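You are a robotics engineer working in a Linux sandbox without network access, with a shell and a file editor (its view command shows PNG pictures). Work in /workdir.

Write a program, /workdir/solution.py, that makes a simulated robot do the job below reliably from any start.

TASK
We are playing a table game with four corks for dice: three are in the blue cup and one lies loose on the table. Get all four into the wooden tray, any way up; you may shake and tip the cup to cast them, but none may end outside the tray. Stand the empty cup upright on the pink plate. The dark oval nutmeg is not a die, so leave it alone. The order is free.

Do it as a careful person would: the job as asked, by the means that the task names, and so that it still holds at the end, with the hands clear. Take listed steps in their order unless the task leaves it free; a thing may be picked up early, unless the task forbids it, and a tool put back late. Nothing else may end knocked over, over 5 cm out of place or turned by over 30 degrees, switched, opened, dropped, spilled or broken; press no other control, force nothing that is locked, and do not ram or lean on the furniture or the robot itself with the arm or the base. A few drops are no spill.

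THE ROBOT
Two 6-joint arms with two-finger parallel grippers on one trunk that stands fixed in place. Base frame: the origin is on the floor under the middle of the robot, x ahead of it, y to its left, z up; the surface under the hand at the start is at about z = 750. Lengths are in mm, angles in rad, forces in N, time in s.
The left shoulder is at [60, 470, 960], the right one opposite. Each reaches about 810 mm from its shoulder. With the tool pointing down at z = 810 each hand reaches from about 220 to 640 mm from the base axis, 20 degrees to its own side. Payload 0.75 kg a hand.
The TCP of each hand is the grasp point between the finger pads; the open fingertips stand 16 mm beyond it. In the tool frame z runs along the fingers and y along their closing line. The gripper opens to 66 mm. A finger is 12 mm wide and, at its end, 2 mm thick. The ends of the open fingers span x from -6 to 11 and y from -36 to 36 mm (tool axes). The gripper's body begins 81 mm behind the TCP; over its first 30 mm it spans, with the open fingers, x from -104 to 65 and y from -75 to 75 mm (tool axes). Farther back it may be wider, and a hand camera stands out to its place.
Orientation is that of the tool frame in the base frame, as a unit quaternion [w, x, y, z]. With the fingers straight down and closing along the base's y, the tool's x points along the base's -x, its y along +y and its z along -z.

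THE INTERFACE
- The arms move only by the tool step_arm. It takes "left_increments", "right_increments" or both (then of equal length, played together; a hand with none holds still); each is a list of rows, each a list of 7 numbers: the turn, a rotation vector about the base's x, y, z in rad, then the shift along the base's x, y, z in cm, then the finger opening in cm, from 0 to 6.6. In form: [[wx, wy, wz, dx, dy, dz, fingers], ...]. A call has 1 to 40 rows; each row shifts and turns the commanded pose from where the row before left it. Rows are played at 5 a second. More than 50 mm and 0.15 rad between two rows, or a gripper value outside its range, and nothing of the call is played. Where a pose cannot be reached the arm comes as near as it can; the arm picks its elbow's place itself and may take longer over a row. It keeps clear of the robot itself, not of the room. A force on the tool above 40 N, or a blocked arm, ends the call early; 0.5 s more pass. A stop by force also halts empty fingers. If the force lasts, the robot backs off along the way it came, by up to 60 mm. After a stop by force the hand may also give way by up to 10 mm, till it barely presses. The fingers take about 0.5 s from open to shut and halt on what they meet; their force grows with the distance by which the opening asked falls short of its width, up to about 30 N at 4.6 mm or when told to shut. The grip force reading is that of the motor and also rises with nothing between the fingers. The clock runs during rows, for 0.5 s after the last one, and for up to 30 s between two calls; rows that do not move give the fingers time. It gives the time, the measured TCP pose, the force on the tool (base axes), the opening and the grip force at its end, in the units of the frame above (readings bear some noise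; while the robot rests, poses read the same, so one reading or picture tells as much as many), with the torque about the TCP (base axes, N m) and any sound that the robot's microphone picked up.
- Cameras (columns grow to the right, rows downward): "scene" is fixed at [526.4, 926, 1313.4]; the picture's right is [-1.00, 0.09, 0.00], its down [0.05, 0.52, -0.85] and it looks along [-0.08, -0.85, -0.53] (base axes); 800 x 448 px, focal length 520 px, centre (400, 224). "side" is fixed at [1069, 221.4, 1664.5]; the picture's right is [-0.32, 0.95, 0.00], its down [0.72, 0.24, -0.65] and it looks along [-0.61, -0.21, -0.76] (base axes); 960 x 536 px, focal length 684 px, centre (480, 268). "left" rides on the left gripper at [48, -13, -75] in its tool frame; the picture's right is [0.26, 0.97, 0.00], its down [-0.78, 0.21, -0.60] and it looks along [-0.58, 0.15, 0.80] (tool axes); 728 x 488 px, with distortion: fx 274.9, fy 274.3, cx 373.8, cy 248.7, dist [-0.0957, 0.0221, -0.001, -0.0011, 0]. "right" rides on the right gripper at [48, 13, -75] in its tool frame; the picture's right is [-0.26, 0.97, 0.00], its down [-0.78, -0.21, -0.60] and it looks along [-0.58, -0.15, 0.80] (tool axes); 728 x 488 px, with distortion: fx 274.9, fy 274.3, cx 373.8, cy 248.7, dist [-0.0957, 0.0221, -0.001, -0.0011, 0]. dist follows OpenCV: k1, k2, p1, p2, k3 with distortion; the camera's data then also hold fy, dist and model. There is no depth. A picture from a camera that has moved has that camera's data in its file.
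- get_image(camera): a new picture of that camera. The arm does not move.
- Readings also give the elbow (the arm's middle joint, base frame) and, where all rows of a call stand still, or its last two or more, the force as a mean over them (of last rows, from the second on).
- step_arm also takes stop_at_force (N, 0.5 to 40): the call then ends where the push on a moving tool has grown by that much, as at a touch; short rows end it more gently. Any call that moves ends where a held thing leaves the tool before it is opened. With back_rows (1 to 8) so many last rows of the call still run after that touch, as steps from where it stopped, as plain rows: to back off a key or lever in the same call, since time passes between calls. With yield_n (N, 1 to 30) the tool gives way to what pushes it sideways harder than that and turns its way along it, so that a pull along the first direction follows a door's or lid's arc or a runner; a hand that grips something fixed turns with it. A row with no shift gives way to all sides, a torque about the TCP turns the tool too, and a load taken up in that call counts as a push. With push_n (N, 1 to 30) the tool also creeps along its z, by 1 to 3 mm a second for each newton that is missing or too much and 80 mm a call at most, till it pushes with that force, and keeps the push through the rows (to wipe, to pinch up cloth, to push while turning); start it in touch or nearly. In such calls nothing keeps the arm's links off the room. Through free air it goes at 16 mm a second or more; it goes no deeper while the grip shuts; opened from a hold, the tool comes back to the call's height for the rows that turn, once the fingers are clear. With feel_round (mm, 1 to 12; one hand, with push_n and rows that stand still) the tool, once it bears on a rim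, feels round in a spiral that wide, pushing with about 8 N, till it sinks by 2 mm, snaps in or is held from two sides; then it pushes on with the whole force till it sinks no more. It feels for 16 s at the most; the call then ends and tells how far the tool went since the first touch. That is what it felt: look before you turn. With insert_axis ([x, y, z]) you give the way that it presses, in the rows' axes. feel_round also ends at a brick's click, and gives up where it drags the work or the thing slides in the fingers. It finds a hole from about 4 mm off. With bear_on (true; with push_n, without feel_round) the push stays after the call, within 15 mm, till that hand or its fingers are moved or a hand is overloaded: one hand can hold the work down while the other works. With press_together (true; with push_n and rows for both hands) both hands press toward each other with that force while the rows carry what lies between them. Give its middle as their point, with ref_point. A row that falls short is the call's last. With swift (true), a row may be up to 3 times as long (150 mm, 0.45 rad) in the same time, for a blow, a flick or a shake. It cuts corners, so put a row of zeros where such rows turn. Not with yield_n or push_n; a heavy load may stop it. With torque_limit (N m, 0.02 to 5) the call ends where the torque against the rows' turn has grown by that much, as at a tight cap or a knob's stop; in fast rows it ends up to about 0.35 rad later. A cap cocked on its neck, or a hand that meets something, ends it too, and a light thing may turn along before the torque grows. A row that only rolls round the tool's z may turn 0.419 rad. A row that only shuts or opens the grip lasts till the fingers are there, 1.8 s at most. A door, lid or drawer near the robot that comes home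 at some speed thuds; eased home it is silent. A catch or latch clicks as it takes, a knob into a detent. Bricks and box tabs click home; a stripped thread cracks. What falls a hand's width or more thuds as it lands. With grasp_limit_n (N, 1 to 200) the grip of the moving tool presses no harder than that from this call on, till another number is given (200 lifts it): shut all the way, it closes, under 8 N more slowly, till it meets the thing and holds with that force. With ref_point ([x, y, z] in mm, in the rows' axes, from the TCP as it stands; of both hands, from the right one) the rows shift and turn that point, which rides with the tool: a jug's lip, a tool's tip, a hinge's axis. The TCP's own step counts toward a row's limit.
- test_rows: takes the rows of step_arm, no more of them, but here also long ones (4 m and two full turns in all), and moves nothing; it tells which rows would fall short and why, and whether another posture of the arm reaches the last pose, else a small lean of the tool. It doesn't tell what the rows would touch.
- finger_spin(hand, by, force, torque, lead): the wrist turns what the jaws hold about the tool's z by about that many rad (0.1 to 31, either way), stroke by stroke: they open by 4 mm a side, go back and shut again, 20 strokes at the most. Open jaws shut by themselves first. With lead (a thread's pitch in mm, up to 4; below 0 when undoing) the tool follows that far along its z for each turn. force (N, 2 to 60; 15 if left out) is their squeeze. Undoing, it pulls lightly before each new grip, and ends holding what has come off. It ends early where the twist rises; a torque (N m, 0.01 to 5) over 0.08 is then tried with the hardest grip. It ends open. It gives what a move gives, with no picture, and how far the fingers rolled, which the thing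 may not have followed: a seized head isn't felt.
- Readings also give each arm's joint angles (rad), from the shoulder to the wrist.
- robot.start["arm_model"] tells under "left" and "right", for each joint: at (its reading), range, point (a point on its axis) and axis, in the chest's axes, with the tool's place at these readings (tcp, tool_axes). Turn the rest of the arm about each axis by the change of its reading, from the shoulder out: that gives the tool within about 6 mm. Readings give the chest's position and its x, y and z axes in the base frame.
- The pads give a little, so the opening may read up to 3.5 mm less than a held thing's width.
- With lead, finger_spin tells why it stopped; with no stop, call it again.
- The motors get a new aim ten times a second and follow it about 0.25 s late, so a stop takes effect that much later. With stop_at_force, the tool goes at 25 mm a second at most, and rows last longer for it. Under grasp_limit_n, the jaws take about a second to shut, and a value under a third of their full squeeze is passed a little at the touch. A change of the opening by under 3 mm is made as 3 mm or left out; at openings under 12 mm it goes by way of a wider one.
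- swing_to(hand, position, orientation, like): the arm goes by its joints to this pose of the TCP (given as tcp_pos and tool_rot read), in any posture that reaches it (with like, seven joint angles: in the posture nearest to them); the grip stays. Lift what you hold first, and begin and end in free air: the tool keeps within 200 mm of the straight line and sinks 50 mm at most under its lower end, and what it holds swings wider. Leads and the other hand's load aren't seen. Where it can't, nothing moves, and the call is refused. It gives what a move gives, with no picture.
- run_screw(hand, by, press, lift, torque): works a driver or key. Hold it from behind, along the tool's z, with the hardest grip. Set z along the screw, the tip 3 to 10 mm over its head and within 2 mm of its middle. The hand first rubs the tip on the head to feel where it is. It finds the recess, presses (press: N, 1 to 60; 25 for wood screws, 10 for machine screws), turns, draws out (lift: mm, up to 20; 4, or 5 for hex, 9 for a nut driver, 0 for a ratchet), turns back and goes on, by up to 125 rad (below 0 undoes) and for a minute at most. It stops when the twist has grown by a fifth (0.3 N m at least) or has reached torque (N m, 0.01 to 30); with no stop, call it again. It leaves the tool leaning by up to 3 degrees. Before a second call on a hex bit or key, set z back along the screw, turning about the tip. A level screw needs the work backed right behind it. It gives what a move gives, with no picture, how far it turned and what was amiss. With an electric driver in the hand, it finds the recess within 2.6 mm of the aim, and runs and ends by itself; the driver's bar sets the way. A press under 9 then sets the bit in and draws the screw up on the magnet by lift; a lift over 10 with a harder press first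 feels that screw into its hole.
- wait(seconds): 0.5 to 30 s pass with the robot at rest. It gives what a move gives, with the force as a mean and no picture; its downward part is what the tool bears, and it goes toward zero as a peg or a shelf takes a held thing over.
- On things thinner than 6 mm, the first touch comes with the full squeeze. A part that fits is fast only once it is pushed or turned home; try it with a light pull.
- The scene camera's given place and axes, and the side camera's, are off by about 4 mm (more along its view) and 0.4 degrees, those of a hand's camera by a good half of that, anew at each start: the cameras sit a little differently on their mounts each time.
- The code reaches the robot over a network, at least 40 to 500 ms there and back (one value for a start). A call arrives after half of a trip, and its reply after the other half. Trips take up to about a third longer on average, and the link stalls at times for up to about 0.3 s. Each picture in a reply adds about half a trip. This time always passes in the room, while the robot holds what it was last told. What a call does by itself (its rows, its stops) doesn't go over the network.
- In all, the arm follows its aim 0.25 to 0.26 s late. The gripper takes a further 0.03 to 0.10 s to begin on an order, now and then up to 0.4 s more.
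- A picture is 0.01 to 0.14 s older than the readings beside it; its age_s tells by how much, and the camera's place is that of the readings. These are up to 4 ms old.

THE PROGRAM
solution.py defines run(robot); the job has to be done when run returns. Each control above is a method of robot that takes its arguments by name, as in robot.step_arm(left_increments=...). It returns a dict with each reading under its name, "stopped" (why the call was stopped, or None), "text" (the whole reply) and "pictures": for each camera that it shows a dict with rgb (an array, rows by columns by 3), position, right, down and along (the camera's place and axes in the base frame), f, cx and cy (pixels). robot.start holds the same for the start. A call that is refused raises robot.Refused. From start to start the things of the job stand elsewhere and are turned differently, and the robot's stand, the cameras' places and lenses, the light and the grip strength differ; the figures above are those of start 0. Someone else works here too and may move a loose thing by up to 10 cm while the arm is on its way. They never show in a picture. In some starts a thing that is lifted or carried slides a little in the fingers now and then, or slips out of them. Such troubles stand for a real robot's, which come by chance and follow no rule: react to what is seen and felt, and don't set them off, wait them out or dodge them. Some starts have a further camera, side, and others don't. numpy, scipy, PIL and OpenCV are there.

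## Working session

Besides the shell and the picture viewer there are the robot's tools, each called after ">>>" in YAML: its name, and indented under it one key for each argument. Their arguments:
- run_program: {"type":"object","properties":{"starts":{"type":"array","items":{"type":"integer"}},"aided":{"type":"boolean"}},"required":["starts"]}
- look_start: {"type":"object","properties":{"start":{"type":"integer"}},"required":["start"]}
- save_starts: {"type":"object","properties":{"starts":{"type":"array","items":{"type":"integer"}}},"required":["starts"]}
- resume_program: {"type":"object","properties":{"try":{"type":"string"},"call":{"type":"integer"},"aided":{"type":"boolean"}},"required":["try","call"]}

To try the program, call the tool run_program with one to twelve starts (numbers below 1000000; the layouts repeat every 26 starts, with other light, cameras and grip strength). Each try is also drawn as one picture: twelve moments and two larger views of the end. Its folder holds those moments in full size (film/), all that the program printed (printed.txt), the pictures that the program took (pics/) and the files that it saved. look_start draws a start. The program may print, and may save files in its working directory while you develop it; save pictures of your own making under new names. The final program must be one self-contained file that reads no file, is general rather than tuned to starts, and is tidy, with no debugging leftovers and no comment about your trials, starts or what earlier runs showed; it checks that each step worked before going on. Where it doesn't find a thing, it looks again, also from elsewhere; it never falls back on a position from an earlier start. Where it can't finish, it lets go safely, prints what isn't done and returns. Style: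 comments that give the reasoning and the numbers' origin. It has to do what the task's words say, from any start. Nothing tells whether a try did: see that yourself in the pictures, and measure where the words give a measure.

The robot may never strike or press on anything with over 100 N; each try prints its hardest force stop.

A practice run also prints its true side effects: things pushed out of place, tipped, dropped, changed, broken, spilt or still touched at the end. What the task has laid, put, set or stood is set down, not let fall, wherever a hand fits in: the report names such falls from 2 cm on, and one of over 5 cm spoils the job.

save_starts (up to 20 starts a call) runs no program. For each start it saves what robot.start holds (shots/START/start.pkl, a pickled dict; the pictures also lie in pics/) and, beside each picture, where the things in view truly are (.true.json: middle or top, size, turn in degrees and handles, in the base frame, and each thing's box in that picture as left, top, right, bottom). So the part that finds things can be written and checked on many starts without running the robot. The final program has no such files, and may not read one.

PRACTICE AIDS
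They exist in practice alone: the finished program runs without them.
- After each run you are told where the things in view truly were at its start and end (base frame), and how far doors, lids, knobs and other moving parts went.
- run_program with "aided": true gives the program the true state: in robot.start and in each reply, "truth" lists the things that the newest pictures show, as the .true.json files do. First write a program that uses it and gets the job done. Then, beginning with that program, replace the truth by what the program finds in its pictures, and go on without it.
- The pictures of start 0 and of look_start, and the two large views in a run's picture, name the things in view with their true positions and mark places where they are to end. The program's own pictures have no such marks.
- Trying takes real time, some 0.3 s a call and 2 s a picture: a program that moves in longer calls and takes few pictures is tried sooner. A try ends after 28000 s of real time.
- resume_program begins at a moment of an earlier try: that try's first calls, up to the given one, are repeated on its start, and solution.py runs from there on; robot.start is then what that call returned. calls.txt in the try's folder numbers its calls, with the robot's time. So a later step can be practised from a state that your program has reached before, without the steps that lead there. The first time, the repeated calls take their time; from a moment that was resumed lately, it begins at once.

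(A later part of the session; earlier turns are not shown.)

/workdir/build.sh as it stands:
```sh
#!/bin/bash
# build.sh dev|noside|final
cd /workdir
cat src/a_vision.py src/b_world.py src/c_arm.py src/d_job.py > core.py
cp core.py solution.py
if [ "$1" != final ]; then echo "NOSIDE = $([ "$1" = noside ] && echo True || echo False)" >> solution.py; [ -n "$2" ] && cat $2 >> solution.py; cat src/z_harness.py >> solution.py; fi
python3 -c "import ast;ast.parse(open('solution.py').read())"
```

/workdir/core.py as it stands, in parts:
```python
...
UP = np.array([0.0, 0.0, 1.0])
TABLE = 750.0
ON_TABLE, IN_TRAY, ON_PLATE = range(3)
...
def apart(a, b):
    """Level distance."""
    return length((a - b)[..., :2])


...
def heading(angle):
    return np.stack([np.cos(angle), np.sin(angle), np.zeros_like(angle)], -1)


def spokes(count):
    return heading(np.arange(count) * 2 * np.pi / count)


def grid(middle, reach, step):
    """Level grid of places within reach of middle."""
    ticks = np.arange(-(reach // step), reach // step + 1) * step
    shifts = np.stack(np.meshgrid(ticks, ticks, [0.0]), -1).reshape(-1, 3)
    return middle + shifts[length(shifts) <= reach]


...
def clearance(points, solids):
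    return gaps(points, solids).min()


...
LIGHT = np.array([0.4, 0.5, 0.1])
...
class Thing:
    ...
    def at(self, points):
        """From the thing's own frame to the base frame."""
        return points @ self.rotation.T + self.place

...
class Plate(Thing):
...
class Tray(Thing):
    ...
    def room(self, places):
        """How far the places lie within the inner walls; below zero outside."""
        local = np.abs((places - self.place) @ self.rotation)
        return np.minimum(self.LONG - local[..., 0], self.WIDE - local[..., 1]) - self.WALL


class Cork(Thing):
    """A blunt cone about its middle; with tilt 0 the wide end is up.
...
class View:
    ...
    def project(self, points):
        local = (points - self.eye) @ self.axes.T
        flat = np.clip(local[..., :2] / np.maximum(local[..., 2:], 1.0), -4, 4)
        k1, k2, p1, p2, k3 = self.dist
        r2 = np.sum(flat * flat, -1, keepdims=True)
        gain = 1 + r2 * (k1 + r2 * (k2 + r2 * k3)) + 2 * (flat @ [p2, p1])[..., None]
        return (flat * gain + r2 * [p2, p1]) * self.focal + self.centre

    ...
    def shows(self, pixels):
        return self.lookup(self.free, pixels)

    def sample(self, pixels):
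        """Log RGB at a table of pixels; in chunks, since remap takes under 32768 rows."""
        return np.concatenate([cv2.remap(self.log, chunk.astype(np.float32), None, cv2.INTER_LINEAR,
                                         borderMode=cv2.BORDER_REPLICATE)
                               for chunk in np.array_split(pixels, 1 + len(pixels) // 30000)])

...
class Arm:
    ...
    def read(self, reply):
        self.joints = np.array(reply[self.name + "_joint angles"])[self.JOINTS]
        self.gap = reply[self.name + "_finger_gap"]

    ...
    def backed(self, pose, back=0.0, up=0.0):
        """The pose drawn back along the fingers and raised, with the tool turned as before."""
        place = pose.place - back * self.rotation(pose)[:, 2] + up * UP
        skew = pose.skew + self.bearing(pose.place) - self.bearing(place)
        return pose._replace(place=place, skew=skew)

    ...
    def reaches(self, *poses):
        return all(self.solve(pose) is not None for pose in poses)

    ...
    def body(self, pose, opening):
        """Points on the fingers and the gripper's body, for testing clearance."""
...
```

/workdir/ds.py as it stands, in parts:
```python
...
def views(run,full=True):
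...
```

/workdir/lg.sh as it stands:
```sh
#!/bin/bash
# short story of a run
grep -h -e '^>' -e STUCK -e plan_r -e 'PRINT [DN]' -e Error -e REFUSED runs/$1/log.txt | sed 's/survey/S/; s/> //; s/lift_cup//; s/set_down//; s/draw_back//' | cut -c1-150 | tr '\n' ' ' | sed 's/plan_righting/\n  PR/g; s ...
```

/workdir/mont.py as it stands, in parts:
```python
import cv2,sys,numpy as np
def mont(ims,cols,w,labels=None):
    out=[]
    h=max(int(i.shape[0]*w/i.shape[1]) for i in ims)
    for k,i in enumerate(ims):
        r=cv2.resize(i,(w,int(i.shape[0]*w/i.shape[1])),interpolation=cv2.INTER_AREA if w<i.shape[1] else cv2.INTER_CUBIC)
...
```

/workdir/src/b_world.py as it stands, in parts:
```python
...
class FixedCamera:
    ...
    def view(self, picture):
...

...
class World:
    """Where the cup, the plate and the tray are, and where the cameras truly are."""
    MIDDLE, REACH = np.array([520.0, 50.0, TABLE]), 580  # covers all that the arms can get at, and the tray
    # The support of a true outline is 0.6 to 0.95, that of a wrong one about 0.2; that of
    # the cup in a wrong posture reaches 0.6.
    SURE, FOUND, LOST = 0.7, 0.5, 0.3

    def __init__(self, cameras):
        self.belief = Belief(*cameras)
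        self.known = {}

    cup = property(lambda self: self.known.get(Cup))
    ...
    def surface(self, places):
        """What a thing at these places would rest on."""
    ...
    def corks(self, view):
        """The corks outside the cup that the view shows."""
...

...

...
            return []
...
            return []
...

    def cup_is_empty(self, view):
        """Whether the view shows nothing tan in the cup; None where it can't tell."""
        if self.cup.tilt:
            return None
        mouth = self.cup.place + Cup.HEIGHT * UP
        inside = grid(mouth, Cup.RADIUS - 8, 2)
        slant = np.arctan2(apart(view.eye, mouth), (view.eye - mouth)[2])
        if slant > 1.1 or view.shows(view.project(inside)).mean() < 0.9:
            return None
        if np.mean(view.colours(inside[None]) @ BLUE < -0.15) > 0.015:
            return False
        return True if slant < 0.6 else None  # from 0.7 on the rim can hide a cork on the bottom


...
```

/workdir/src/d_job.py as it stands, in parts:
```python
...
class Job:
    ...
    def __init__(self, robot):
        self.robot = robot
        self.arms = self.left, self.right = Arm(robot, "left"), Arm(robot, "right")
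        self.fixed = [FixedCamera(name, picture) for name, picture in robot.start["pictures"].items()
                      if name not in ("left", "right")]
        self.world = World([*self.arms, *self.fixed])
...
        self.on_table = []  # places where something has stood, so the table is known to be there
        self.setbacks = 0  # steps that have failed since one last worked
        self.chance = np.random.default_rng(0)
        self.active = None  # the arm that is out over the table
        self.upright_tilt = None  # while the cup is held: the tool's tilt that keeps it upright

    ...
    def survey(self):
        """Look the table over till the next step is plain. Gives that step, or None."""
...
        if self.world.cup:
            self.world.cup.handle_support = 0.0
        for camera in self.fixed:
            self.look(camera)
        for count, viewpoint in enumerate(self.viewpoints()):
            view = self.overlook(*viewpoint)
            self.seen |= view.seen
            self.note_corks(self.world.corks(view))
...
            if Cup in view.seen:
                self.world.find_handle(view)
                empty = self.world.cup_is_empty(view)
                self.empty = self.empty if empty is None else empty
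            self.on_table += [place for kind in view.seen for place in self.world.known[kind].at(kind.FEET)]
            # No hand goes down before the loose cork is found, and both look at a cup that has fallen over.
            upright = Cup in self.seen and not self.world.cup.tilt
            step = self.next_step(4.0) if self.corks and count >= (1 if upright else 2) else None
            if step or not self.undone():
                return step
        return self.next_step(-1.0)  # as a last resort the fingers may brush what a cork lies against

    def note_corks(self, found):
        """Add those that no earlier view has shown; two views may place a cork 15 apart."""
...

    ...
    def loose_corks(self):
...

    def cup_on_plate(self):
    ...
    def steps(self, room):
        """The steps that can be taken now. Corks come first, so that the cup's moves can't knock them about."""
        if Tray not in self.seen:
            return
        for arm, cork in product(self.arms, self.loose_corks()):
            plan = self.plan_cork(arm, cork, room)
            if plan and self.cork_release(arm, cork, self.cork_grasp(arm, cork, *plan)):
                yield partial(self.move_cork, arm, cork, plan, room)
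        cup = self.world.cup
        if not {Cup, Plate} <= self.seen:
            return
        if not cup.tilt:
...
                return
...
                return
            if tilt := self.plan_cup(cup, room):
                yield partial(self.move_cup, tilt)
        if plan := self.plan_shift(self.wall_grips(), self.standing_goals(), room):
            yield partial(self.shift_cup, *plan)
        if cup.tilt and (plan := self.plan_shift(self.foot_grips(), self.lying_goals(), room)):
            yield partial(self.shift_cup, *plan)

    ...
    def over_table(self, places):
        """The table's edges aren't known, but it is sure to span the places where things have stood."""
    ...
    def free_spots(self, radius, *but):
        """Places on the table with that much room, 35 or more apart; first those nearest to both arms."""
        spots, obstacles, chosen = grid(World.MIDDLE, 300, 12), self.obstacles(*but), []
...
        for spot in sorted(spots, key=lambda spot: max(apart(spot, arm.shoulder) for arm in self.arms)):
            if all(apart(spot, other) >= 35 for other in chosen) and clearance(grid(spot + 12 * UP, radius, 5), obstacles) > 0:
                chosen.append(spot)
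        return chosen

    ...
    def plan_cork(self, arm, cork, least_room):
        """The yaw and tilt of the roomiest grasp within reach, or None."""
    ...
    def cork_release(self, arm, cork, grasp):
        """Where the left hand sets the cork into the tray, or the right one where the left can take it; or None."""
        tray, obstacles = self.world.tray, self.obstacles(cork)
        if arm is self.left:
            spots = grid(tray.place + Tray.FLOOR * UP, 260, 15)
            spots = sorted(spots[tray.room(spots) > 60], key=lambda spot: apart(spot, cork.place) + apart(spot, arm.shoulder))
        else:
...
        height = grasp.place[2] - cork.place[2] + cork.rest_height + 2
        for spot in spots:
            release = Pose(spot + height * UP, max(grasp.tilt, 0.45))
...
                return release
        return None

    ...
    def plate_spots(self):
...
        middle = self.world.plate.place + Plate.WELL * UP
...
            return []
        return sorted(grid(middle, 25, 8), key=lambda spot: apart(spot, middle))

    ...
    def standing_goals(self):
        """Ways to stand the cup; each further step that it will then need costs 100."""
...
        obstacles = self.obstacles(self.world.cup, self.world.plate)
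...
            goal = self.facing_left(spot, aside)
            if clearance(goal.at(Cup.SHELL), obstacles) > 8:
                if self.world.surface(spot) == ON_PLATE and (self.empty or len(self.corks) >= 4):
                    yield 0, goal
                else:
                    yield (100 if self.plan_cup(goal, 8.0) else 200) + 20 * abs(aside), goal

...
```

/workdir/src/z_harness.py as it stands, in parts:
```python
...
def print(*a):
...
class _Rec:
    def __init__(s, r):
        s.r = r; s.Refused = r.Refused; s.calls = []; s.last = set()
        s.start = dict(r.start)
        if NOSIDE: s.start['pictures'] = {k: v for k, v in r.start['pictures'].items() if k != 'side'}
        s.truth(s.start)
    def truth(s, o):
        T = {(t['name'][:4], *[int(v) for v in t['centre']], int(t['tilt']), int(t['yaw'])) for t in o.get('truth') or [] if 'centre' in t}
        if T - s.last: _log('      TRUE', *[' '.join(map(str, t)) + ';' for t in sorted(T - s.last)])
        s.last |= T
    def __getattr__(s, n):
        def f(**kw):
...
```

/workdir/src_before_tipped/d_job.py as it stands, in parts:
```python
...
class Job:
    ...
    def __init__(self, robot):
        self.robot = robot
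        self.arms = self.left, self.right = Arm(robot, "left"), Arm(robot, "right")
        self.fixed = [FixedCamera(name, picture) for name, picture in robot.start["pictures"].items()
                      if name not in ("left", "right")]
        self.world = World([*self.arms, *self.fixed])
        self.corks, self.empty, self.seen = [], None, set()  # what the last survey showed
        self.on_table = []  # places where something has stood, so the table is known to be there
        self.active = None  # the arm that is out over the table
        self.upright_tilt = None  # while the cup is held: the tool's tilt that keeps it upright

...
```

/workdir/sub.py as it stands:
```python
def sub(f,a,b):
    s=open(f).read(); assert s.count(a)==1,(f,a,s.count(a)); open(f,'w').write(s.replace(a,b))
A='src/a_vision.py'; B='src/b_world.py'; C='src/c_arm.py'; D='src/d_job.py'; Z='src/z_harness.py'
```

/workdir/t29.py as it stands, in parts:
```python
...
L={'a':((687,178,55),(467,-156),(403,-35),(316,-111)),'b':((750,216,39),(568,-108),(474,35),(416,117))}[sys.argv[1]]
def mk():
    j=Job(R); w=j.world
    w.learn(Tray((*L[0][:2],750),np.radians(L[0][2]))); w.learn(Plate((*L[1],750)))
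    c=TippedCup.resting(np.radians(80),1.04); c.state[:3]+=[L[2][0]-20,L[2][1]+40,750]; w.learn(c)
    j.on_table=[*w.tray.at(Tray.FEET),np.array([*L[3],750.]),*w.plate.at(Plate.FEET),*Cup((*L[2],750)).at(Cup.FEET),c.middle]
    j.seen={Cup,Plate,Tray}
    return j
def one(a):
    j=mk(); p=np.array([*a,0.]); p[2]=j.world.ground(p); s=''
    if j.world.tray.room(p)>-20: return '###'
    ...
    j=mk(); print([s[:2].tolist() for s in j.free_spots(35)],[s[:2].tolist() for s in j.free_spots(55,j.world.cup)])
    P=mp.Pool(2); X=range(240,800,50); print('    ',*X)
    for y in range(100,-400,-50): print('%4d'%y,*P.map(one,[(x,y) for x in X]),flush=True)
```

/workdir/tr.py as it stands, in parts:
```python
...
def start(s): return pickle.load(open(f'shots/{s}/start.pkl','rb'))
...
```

View /workdir/v/m.jpg

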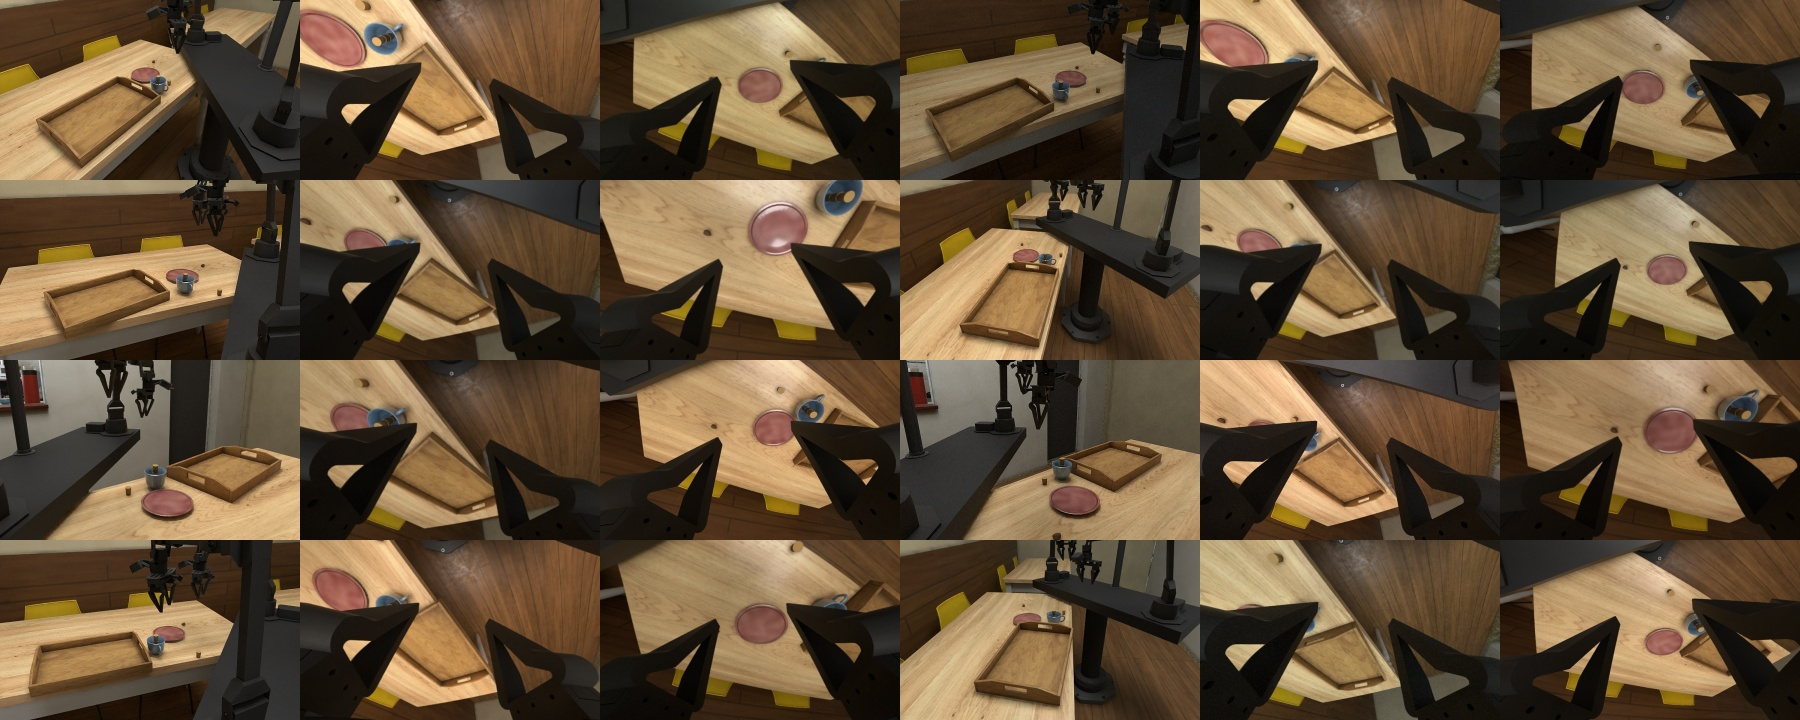

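```bash
cd /workdir && cat > /tmp/e.py <<'EOF'
from sub import *
sub(B,'''    def cup_is_empty(self, view):''','''    def bare_spots(self, view):
        """Places with only bare table for 55 all round. The floor and the nutmeg are darker by 0.4 or more."""
        if not self.plate:
            return []
        beside = view.project(self.plate.at(1.4 * Plate.RADIUS * spokes(24)))
        beside = beside[view.shows(beside)]
        if len(beside) < 8:
            return []
        tone = np.percentile(view.sample(beside[None]) @ LIGHT, 75)  # the cup and the tray may cover half of that ring
        spots = grid(self.MIDDLE, 300, 12)
        pixels = view.project(spots[:, None] + grid(0.0, 55, 7))
        return list(spots[np.all(view.shows(pixels) & (np.abs(view.sample(pixels) @ LIGHT - tone) < 0.3), 1)])

    def cup_is_empty(self, view):''')
sub(D,'''        self.corks, self.empty, self.seen = [], None, set()  # what the last survey showed''',
'''        self.corks, self.bare, self.empty, self.seen = [], [], None, set()  # what the last survey showed''')
sub(D,'''        self.corks, self.empty, self.seen = [], None, set()
        if self.world.cup:''','''        self.corks, self.bare, self.empty, self.seen = [], [], None, set()
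        if self.world.cup:''')
sub(D,'''            self.note_corks(self.world.corks(view))
''','''            self.note_corks(self.world.corks(view))
            self.bare += self.world.bare_spots(view)
''')
sub(D,'''        spots = spots[self.over_table(spots) & (self.world.surface(spots) == ON_TABLE)]
''','''        spots = [spot for spot in (*spots[self.over_table(spots)], *self.bare) if self.world.surface(spot) == ON_TABLE]
''')
sub(D,'''            spots = (spot for spot in self.free_spots(30, cork)
                     if apart(spot, cork.place) > 30 and self.plan_cork(self.left, Cork(spot + Cork.HALF * UP), 7.0))
''','''            spots = [spot for spot in self.free_spots(30, cork) if apart(spot, cork.place) > 30]
''')
sub(D,'''            if arm.reaches(release, arm.backed(release, 0, 100)) and clearance(arm.body(release, self.OPENING), obstacles) > (12 if arm is self.left else 6):
''','''            if (arm.reaches(release, arm.backed(release, 0, 100))
                    and clearance(arm.body(release, self.OPENING), obstacles) > 10
                    and (arm is self.left or self.plan_cork(self.left, Cork(spot + Cork.HALF * UP), 8.0))):
''')
sub(D,'''        middle = self.world.plate.place + Plate.WELL * UP
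        return sorted(''','''        """Places for the cup, from the plate's middle out; none while it would shut in a cork there."""
        middle = self.world.plate.place + Plate.WELL * UP
        if any(apart(cork.place, middle) < Plate.RADIUS + Cork.HALF for cork in self.loose_corks()):
            return []
        return sorted(''')
sub(D,'''            if not cup.handle_support or self.empty is None or self.empty and self.cup_on_plate():
                return
''','''            if not cup.handle_support or self.empty is None:
                return
            if self.empty and (self.cup_on_plate() or not self.plate_spots()):
                return
''')
sub(D,'''        cup, plate = self.world.cup, self.plate_spots()[0]
        obstacles = self.obstacles(cup, self.world.plate)
        for spot, aside in product([plate, *self.free_spots(55, cup)[:4]], np.arange(-7, 9) * np.pi / 8):
''','''        spots = self.plate_spots()[:1] + self.free_spots(55, self.world.cup)[:4]
        obstacles = self.obstacles(self.world.cup, self.world.plate)
        for spot, aside in product(spots, np.arange(-7, 9) * np.pi / 8):
''')
sub(D,'''                if spot is plate and (self.empty''','''                if self.world.surface(spot) == ON_PLATE and (self.empty''')
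EOF
PYTHONPATH=. python3 /tmp/e.py && ./build.sh dev && ls runs | tail -30 && sed -n 1,40p t10.py
```

```text
016_start3
016_start4
017_start2
017_start3
017_start5
017_start6
018_start6
018_start7
018_start8
018_start9
019_start40
019_start41
019_start42
019_start43
019_start44
019_start45
019_start46
019_start47
019_start48
019_start49
019_start50
019_start51
020_start40
020_start41
020_start42
020_start44
020_start45
020_start46
020_start47
020_start50
from ds import *
ims=[]
for a in sys.argv[1:]:
    r,i=a.split(':')
    for w,v in views(glob.glob('runs/'+r)[0],False):
        if v.idx==int(i):
            im=cv2.cvtColor(v.rgb,cv2.COLOR_RGB2BGR).copy()
            c,_=cv2.findContours(v.free.astype(np.uint8),cv2.RETR_LIST,cv2.CHAIN_APPROX_SIMPLE); cv2.drawContours(im,c,-1,(0,0,255),1)
            for t in v.truth:
                if t[0]=='cork': cv2.circle(im,tuple(v.project(t[1]).astype(int)),22,(0,255,0),1)
            ims.append(im)
cv2.imwrite('v/m.jpg',mont(ims,2,640))
```

```bash
cd /workdir && cat ds.py && cat > t30.py <<'EOF'
from ds import *
import time
ims=[]
for r in sys.argv[1:]:
    n=0
    for w,v in views(glob.glob('runs/'+r)[0],False):
        if n>=2: break
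        t=time.process_time(); S=w.bare_spots(v); print(r,v.idx,len(S),'%.2f'%(time.process_time()-t))
        im=cv2.cvtColor(v.rgb,cv2.COLOR_RGB2BGR).copy()
        for s in S: cv2.circle(im,tuple(v.project(s).astype(int)),2,(0,160,0),-1)
        if len(S): ims.append(im); n+=1
cv2.imwrite('v/m.jpg',mont(ims,4,400))
EOF
OMP_NUM_THREADS=1 python3 t30.py 020_start40 020_start50 019_start43 020_start44 020_start47 020_start41
```

```text
from core import *
import core,pickle,glob,sys
from mont import mont
np.set_printoptions(precision=1,suppress=True,linewidth=170)
def views(run,full=True):
    st,calls,geo=pickle.load(open(run+'/rec.pkl','rb'))
    for i,g in enumerate(geo):
        if full and g['corks'] is None: continue
        o=calls[g['call']][2]; pic=o['pictures'][g['cam']]
        v=View(pic); v.eye,v.axes=g['eye'],g['axes']; v.free=np.unpackbits(g['free'])[:v.free.size].reshape(v.free.shape).astype(bool)
        v.seen={getattr(core,k) for k in g['seen']}; v.rgb=pic['rgb']; v.idx=i; v.args=g['corks']; v.cam=g['cam']
        w=World([])
        for n,s,t in g['things']:
            x=getattr(core,n)(s[:3],*s[3:]); w.learn(x)
        T=o.get('truth') or []
        off=np.zeros(3)
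        for t in (st.get('truth') or []):
            if t['name']=='serving tray' and w.tray: off=(w.tray.place-t['top'])*[1,1,0]
        v.truth=[(t['name'],np.array(t['centre'])+off,t['tilt'],t['yaw']) for t in T if 'centre' in t]
        yield w,v
def crop(v,p,things=(),half=45,size=190):
    c=v.project(p); r=half*v.scale(p); k=size/(2*r)
    M=np.array([[k,0,size/2-k*c[0]],[0,k,size/2-k*c[1]]])
    im=cv2.warpAffine(cv2.cvtColor(v.rgb,cv2.COLOR_RGB2BGR),M,(size,size),flags=cv2.INTER_CUBIC)
    for t in things:
        for q in v.project(v.visible(t)[0][:,POINT]): cv2.circle(im,tuple(np.rint(M@[*q,1]).astype(int)),1,(0,255,0),-1)
    return im
if __name__=='__main__':
    ims=[];lab=[]
    for run in sorted(glob.glob('runs/012_*'))[:8]:
        n=0
        for w,v in views(run):
            ck=[t for t in v.truth if t[0]=='cork' and w.tray.room(t[1])>90 and v.shows(v.project(t[1]))]
            if len(ck)>=3 and n<3:
                n+=1; World.is_cork=lambda *a:True
                p=np.mean([t[1] for t in ck],0); cs=w.corks(v,p,60)[:3]
                ims.append(crop(v,p,cs if n==3 else [],50)); lab.append(' '.join('%d'%(c.support*100) for c in cs))
    cv2.imwrite('v/m.jpg',mont(ims,6,190,lab))
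020_start40 0 64 0.05
020_start40 1 58 0.04
020_start50 0 76 0.05
020_start50 1 166 0.04
019_start43 0 88 0.03
019_start43 1 41 0.03
020_start44 0 194 0.03
020_start44 1 345 0.03
020_start47 0 121 0.03
020_start47 1 10 0.03
020_start41 0 202 0.03
020_start41 1 198 0.03
```

View /workdir/v/m.jpg

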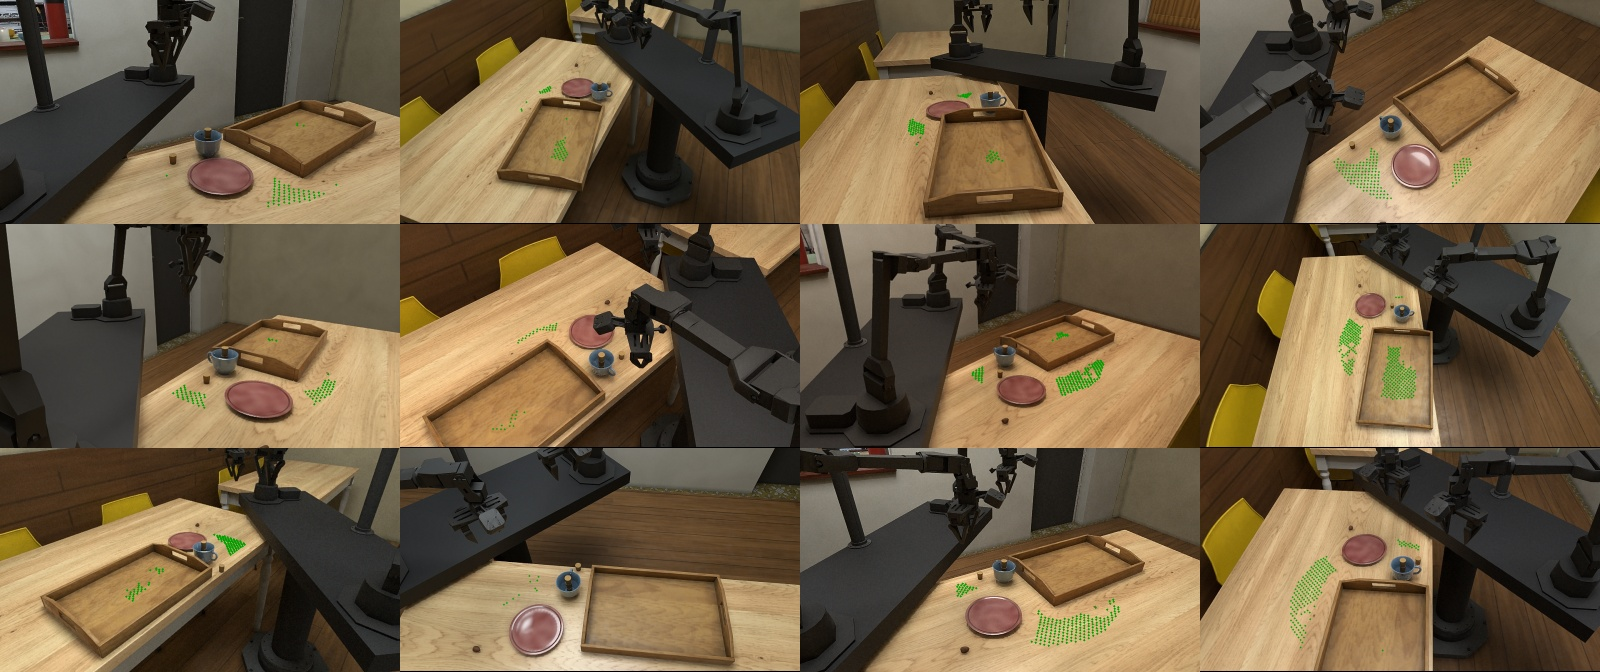

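```bash
cd /workdir && cat > /tmp/e.py <<'EOF'
from sub import *
sub(B,'''        spots = grid(self.MIDDLE, 300, 12)
        pixels = view.project(spots[:, None] + grid(0.0, 55, 7))
        return list(spots[np.all(''','''        pixels = view.project(self.SPOTS[:, None] + grid(0.0, 50, 7))
        return list(self.SPOTS[np.all(''')
sub(B,"for 55 all round","for 50 all round")
sub(B,'''    # The support of a true''','''    SPOTS = grid(np.array([380.0, 0.0, TABLE]), 260, 12)  # covers all that both arms can get at
    # The support of a true''')
sub(D,"grid(World.MIDDLE, 300, 12), self.obstacles(*but)","World.SPOTS, self.obstacles(*but)")
EOF
PYTHONPATH=. python3 /tmp/e.py && ./build.sh dev && cat > t30.py <<'EOF'
from ds import *
import time
R=[]
for r in sorted(glob.glob('runs/01[789]_*')+glob.glob('runs/020_*')):
    c0=None; best=(-999,None); cnt=[]
    for w,v in views(r):
        if v.args: continue
        if c0 is None and w.cup: c0=w.cup.place
        S=[s for s in w.bare_spots(v) if w.surface(s)==0]; cnt.append(len(S))
        if not len(S): continue
        m=max((s-c0)@heading(np.radians(135)) for s in S)
        if m>best[0]:
            im=cv2.cvtColor(v.rgb,cv2.COLOR_RGB2BGR).copy()
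            for s in S: cv2.circle(im,tuple(v.project(s).astype(int)),2,(0,160,0),-1)
            best=(m,im)
    print(r[5:],round(best[0]),cnt[:12]); R.append(best)
R.sort(key=lambda b:-b[0])
cv2.imwrite('v/m.jpg',mont([b[1] for b in R[:8]],4,400))
EOF
OMP_NUM_THREADS=1 python3 t30.py
```

```text
017_start2 52 [0, 123, 0, 128, 0, 127, 0, 0, 82, 0, 114, 13]
017_start3 53 [0, 76, 0, 95, 0, 77, 33, 0, 72, 24, 0, 77]
017_start5 54 [0, 90, 0, 113, 0, 60, 24, 0, 0, 115, 213, 0]
017_start6 51 [0, 43, 0, 81, 0, 50, 12, 0, 44, 8, 0, 71]
018_start6 51 [0, 46, 0, 82, 0, 73, 0, 0, 56, 0, 0, 48]
018_start7 46 [2, 54, 2, 69, 2, 52, 2, 2, 78, 4, 2, 49]
018_start8 59 [0, 81, 0, 61, 0, 84, 0, 83, 14, 0, 31, 0]
018_start9 62 [0, 48, 0, 68, 0, 57, 4, 0, 50, 0, 32, 1]
019_start40 50 [0, 27, 0, 59, 0, 17, 6, 0, 14, 0, 11, 22]
019_start41 56 [0, 61, 0, 68, 0, 18, 64]
019_start42 48 [0, 41, 0, 97, 0, 57, 17]
019_start43 60 [0, 43, 0, 62, 0, 60, 0, 7, 30, 0, 0, 55]
019_start44 53 [0, 46, 0, 4, 0, 4, 52, 0, 0, 56, 0, 4]
019_start45 51 [2, 60, 1, 77, 1, 11, 45]
019_start46 62 [0, 100, 2, 0, 25, 29, 0, 0, 45, 0, 29, 28]
019_start47 61 [0, 109, 0, 109, 0, 28, 45]
019_start48 60 [0, 109, 0, 134, 0, 109, 90]
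019_start49 41 [0, 68, 0, 89, 0, 28, 20]
019_start50 59 [0, 105, 0, 115, 0, 106, 8, 0, 112, 10, 0, 53]
019_start51 48 [0, 43, 0, 28, 0, 61, 0, 9, 52]
020_start40 50 [0, 27, 0, 59, 0, 50, 0, 0, 90, 0, 13, 19]
020_start41 56 [0, 60, 0, 73, 5, 52, 42, 6, 20, 6, 43, 0]
020_start42 57 [0, 41, 0, 97, 0, 35, 0, 0, 28, 0, 56, 25]
020_start44 45 [0, 47, 0, 43, 0, 4, 0, 4, 39]
020_start45 51 [2, 56, 2, 78, 1, 75, 1, 13, 37]
020_start46 61 [0, 101, 2, 125, 0, 97, 0, 105, 0, 26, 23]
020_start47 61 [0, 107, 0, 109, 0, 111, 0, 113, 0, 31, 39]
020_start50 67 [0, 104, 0, 115, 0, 187, 0, 115, 3, 178, 0, 117]
```

View /workdir/v/m.jpg

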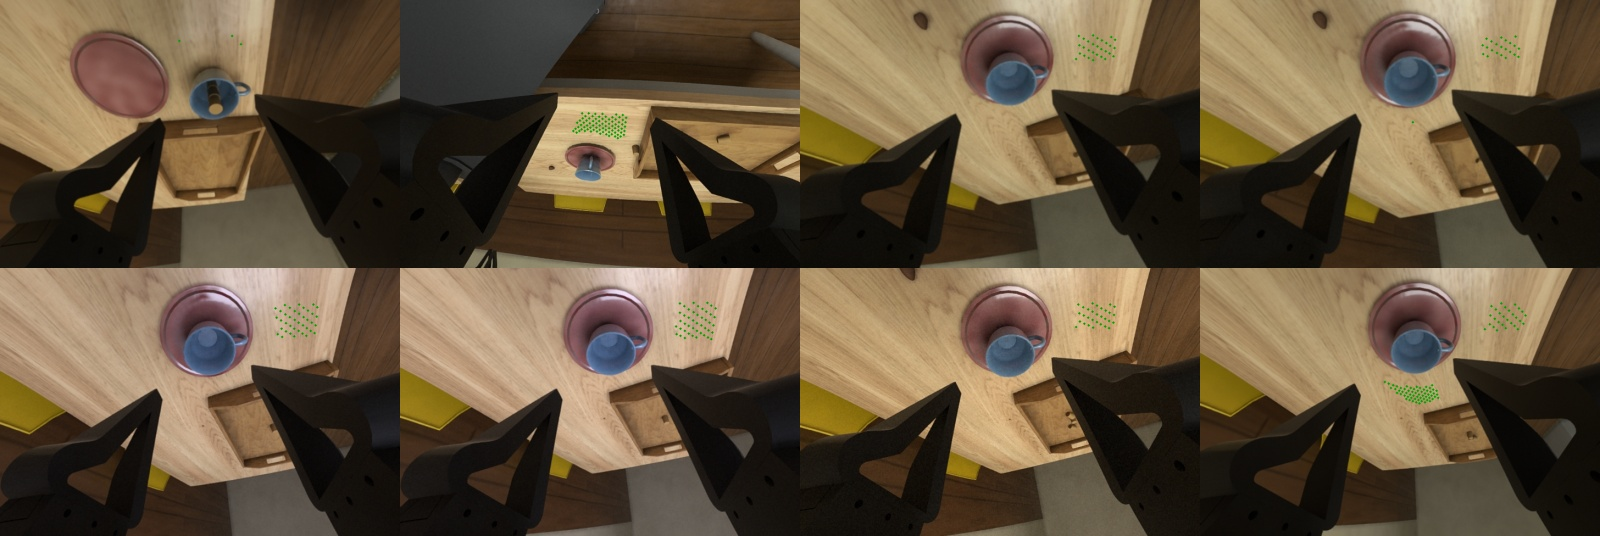

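```bash
cd /workdir && python3 - <<'EOF'
s=open('t29.py').read()
s=s.replace("    j.seen={Cup,Plate,Tray}\n","    j.seen={Cup,Plate,Tray}\n    c0=np.array([*L[2],750.]); S=World.SPOTS\n    j.bare=list(S[((S-c0)@heading(np.radians(135))<50)&(apart(S,w.plate.place)>145)&(apart(S,c0)>110)&(apart(S,c0)<220)&(w.tray.room(S)<-70)])\n")
s=s.replace("range(100,-400,-50)","range(50,-300,-50)").replace("range(240,800,50)","range(340,750,50)")
open('t29.py','w').write(s)
EOF
time OMP_NUM_THREADS=1 python3 t29.py b
```

```text
[[368.0, -12.0], [332.0, -48.0], [296.0, -84.0], [368.0, -48.0], [332.0, -84.0], [464.0, 0.0], [404.0, -60.0], [368.0, -84.0], [500.0, 0.0], [320.0, -120.0], [356.0, -120.0], [404.0, -96.0], [536.0, 12.0], [512.0, 48.0], [392.0, -132.0], [548.0, 48.0], [392.0, -168.0], [428.0, -156.0]] [[368.0, -12.0], [332.0, -48.0], [296.0, -84.0], [368.0, -48.0], [332.0, -84.0], [464.0, 0.0], [404.0, -60.0], [368.0, -84.0], [452.0, 36.0], [320.0, -120.0], [356.0, -120.0], [500.0, 24.0], [440.0, 72.0], [404.0, -96.0], [488.0, 60.0], [428.0, 108.0], [392.0, -132.0], [476.0, 96.0], [392.0, -168.0], [428.0, -156.0]]
     340 390 440 490 540 590 640 690 740
  50 LLL LLL CUP ... ... ### ### ### ###
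   0 LLL LLL LLR RRR ... ... ### ### ###
 -50 LLL LLL LRL ... RRR RRR ... ... ...
-100 LLL LLL LLL RRR RRR RRR RRR ... ...
-150 LLL LRR RRR ... RRR RRR RRR ... ...
-200 RRR RRR RRR RRR ... ... R.R RR. ...
-250 RRR RRR RRR RRR RRR RRR RRR RRR ...
real	0m13.615s
user	0m24.464s
sys	0m0.494s
```

>>> run_program:
  starts: [40,50]
  aided: true

```text
start 40: the program ran to its end; ended at 146 s after 97 calls; force stops 0; side effects: none; picture: runs/021_start40/film.png
truly, at the start (base frame, mm): cork middle [316.0, -111.0, 764.0], turned 133.0 degrees; serving tray top [687.0, 178.0, 759.0], turned 55.0 degrees; cork middle [403.0, -35.0, 824.0], turned 45.0 degrees; cork middle [403.0, -35.0, 796.0], turned 45.0 degrees; cork middle [403.0, -35.0, 768.0], turned 45.0 degrees; teacup middle [394.0, -26.0, 783.0], turned 135.0 degrees; side plate middle [467.0, -156.0, 758.0], turned 45.0 degrees; nutmeg middle [391.0, -388.0, 758.0], turned 45.0 degrees
truly, at the end (base frame, mm): cork middle [536.0, 106.0, 773.0], turned -171.0 degrees; serving tray top [687.0, 178.0, 759.0], turned 55.0 degrees; cork middle [727.0, 191.0, 773.0], turned 93.0 degrees; cork middle [709.0, 173.0, 769.0], turned 149.0 degrees; cork middle [663.0, 182.0, 769.0], turned -24.0 degrees; teacup middle [464.0, -145.0, 790.0], turned 125.0 degrees; side plate middle [467.0, -156.0, 758.0], turned 45.0 degrees; nutmeg middle [391.0, -388.0, 758.0], turned 45.0 degrees
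Done.

start 50: the program ran to its end; ended at 118 s after 84 calls; force stops 0; side effects: none; picture: runs/021_start50/film.png
truly, at the start (base frame, mm): cork middle [327.0, -32.0, 764.0], turned 157.0 degrees; serving tray top [750.0, 216.0, 759.0], turned 39.0 degrees; cork middle [474.0, 35.0, 824.0], turned 45.0 degrees; cork middle [474.0, 35.0, 796.0], turned 45.0 degrees; cork middle [474.0, 35.0, 768.0], turned 45.0 degrees; teacup middle [464.0, 45.0, 783.0], turned 135.0 degrees; side plate middle [568.0, -108.0, 758.0], turned 146.0 degrees; nutmeg middle [462.0, -317.0, 758.0], turned 45.0 degrees
truly, at the end (base frame, mm): 
Done.
```

```bash
cd /workdir && ./lg.sh 021_start40; ./lg.sh 021_start50; ./lg.sh 020_start40; ./lg.sh 019_start50; grep -n -B3 -A3 -i "STUCK" runs/020_start40/log.txt | cut -c1-220 | head -30; head -60 runs/020_start40/calls.txt | tail -25 | cut -c1-160; grep -n -m2 -B2 STUCK runs/019_start50/log.txt | cut -c1-200;  grep -n -m2 -B2 STUCK runs/019_start40/log.txt | cut -c1-200
```

```text
      1 S pick_cork < STUCK pick_cork the cork is not where it was seen S pick_cork lay_cork S pick_cup cast stand_cup S PRINT Done. 

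      1 S pick_cork lay_cork S pick_cup cast stand_cup S PRINT Done. 

      1 S pick_cork lay_cork S pick_cup < STUCK stopped in row 5 (left hand): the held thing left the tool; the commanded pose is now the measured one S 
      1  PR 1.2s left grip [15. 37. 59.] [-0.1 -0.2 -1. ] [ 0.9 -0.6 -0.7] shift_cup pick_cup S pick_cup cast stand_cup S PRINT Not done: only 3 of the 4 corks are seen in the tray; a cork lies outside the tray 

      1 S pick_cork lay_cork S pick_cup < STUCK stopped in row 6 (left hand): the held thing left the tool; the commanded pose is now the measured one S 
      1  PR 1.3s left grip [15. 37. 59.] [-0.1 -0.2 -1. ] [ 0.9 -0.7 -0.7] shift_cup pick_cup < STUCK pick_cup the fingers missed the cup < STUCK shift_cup the fingers missed the cup S 
      1  PR 1.4s left grip [ 0. 40. 59.] [ 0. -0.2 -1. ] [ 0.9 -0.8 -1.2] 
      1  PR 0.0s None shift_cup pick_cup S pick_cup cast stand_cup S pick_cork < STUCK pick_cork the cork is not where it was seen S PRINT Not done: only 3 of the 4 corks are seen in the tray 

73-    look20 left 0.1s Tray[691.2 178.3 750.7]55[0 0] s0.87/0.46 Plate[ 470.5 -153.6  750.7]0 s0.90/0.46 
74-  47 step_ l t71.5 [354  -1 876] q [ 60  28 116  10 -31  -4] F [ 1 -1  2] gap 0.0 stopped in row 5 (left hand): the held thing left the tool; the commanded pose is now the measured one ['stopped in row 5 (left hand): 
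75-      TRUE cork 375 19 783 41 107; cork 392 21 765 87 26; cork 489 -146 770 0 59; teac 380 27 781 60 158;
76:< STUCK lift_cup stopped in row 5 (left hand): the held thing left the tool; the commanded pose is now the measured one
77-PRINT Trying again: stopped in row 5 (left hand): the held thing left the tool; the commanded pose is now the measured one
78-> draw_back
79-  48 step_ l t72.7 [354  -1 876] q [ 60  28 116  10 -31  -4] F [ 0 -2  2] gap 20.0  
36 58.0 s swing_to
37 59.3 s step_arm
38 59.4 s get_image
39 61.2 s step_arm
40 61.4 s get_image
41 64.1 s step_arm
42 64.2 s get_image
43 65.8 s step_arm
44 67.0 s step_arm
45 68.7 s step_arm
46 68.8 s get_image
47 71.5 s step_arm
48 72.7 s step_arm
49 75.8 s step_arm
50 76.0 s get_image
51 76.9 s get_image
52 79.6 s swing_to
53 81.0 s step_arm
54 81.2 s get_image
55 86.3 s swing_to
56 86.4 s get_image
57 91.7 s swing_to
58 93.7 s swing_to
59 93.8 s get_image
60 102.0 s swing_to
62-    look20 left 0.1s Tray[748.3 216.1 749.9]38[0 0] s0.82/0.28 Plate[ 565.2 -108.2  750.1]360 s0.95/0.40 
63-  45 step_ l t65.8 [442  94 885] q [ 46  25 121   5 -35  -3] F [-1  1  3] gap 0.0 stopped in row 6 (left hand): the held thing left the tool; the commanded pose is now the measured one ['heard: thu
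64:< STUCK lift_cup stopped in row 6 (left hand): the held thing left the tool; the commanded pose is now the measured one
--
95-  66 step_ l t105.3 [444 116 830] q [ 28  34 107  91  41 -89] F [-6  5  6] gap 12.8  
96-  67 step_ l t106.5 [443 115 829] q [ 28  34 107  91  41 -89] F [-9  6  6] gap 2.0  
97:< STUCK pick_cup the fingers missed the cup
63-    look20 left 0.2s Tray[691.9 177.8 750.7]55[0 0] s0.89/0.46 Plate[ 471.5 -154.4  750.7]360 s0.91/0.46 
64-  46 step_ l t69.5 [356  -2 892] q [ 59  26 115   6 -29  -2] F [1 0 3] gap 0.0 stopped in row 6 (left hand): the held thing left the tool; the commanded pose is now the measured one ['stopped in ro
65:< STUCK lift_cup stopped in row 6 (left hand): the held thing left the tool; the commanded pose is now the measured one
```

View /workdir/runs/021_start50/film.png

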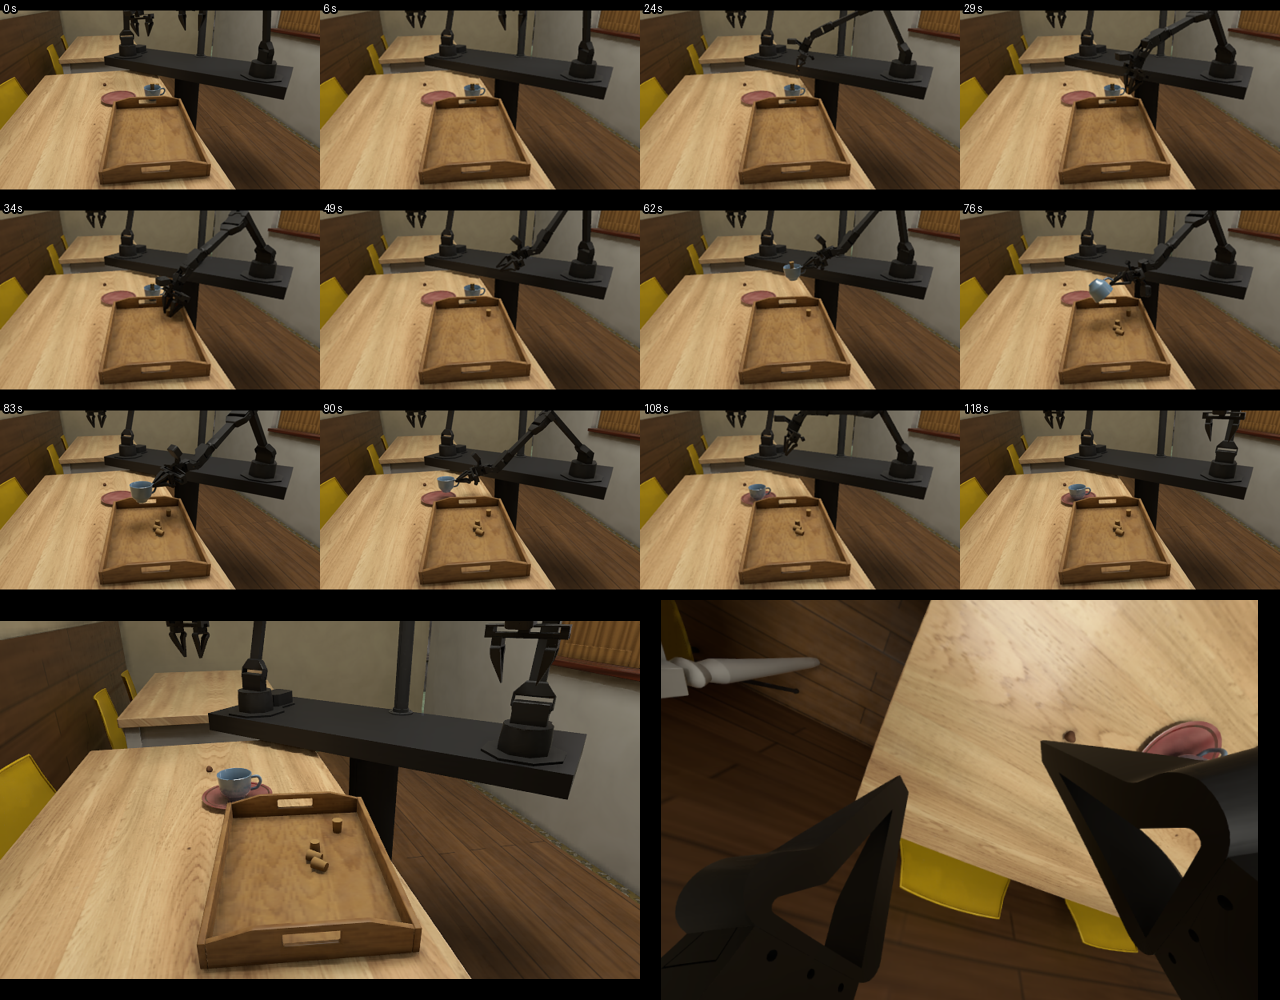

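```bash
cd /workdir && cat > /tmp/e.py <<'EOF'
from sub import *
sub(Z,'''        s.start = dict(r.start)
''','''        s.start = dict(r.start)
        if s.start['t'] > 0:
            s.start['pictures'] = dict(s.start.get('pictures') or {})
            for c in ('scene', 'side', 'left', 'right'):
                if c not in s.start['pictures']:
                    try: s.start['pictures'].update(r.get_image(camera=c)['pictures'])
                    except r.Refused: pass
''')
EOF
PYTHONPATH=. python3 /tmp/e.py && ./build.sh dev; grep -n "corks\|STUCK\|TRUE" runs/021_start40/log.txt | head -14 | cut -c1-200
```

```text
1:      TRUE cork 316 -111 764 0 133; cork 403 -35 768 0 45; cork 403 -35 796 0 45; cork 403 -35 824 0 45; nutm 391 -388 758 18 45; side 467 -156 758 0 45; teac 394 -26 783 0 135;
7:      TRUE wood 687 178 781 0 55;
9:    corks 2.3s
12:    corks 1.4s [ 319.5 -108.5  764. ] 0 0 s0.96;
18:    corks 0.4s [ 318.5 -108.5  764. ] 0 0 s0.96;
20:      TRUE cork 267 -81 764 0 124;
21:      TRUE cork 251 -72 764 0 123;
23:    corks 0.0s
24:< STUCK pick_cork the cork is not where it was seen
28:      TRUE cork 246 -69 764 0 122;
35:    corks 2.3s
38:    corks 1.6s [249.5 -67.  764. ] 0 0 s0.94;
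44:    corks 0.4s [251.5 -67.  764. ] 0 0 s0.94;
47:    corks 0.1s [251.5 -68.5 764. ] 0 0 s0.92;
```

>>> resume_program:
  try: "020_start40"
  call: 49
  aided: true

```text
start 40: the program ran to its end; ended at 312 s after 154 calls; force stops 0; side effects: none; picture: runs/022_start40/film.png
truly, at the start (base frame, mm): cork middle [316.0, -111.0, 764.0], turned 133.0 degrees; serving tray top [687.0, 178.0, 759.0], turned 55.0 degrees; cork middle [403.0, -35.0, 824.0], turned 45.0 degrees; cork middle [403.0, -35.0, 796.0], turned 45.0 degrees; cork middle [403.0, -35.0, 768.0], turned 45.0 degrees; teacup middle [394.0, -26.0, 783.0], turned 135.0 degrees; side plate middle [467.0, -156.0, 758.0], turned 45.0 degrees; nutmeg middle [391.0, -388.0, 758.0], turned 45.0 degrees
truly, at the end (base frame, mm): cork middle [535.0, 108.0, 773.0], turned 130.0 degrees; serving tray top [687.0, 178.0, 759.0], turned 55.0 degrees; cork middle [569.0, 90.0, 769.0], turned 69.0 degrees; cork middle [666.0, 179.0, 769.0], turned -15.0 degrees; cork middle [672.0, 151.0, 773.0], turned -37.0 degrees; teacup middle [465.0, -142.0, 790.0], turned 125.0 degrees; side plate middle [467.0, -156.0, 758.0], turned 45.0 degrees; nutmeg middle [391.0, -388.0, 758.0], turned 45.0 degrees
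Done.
```

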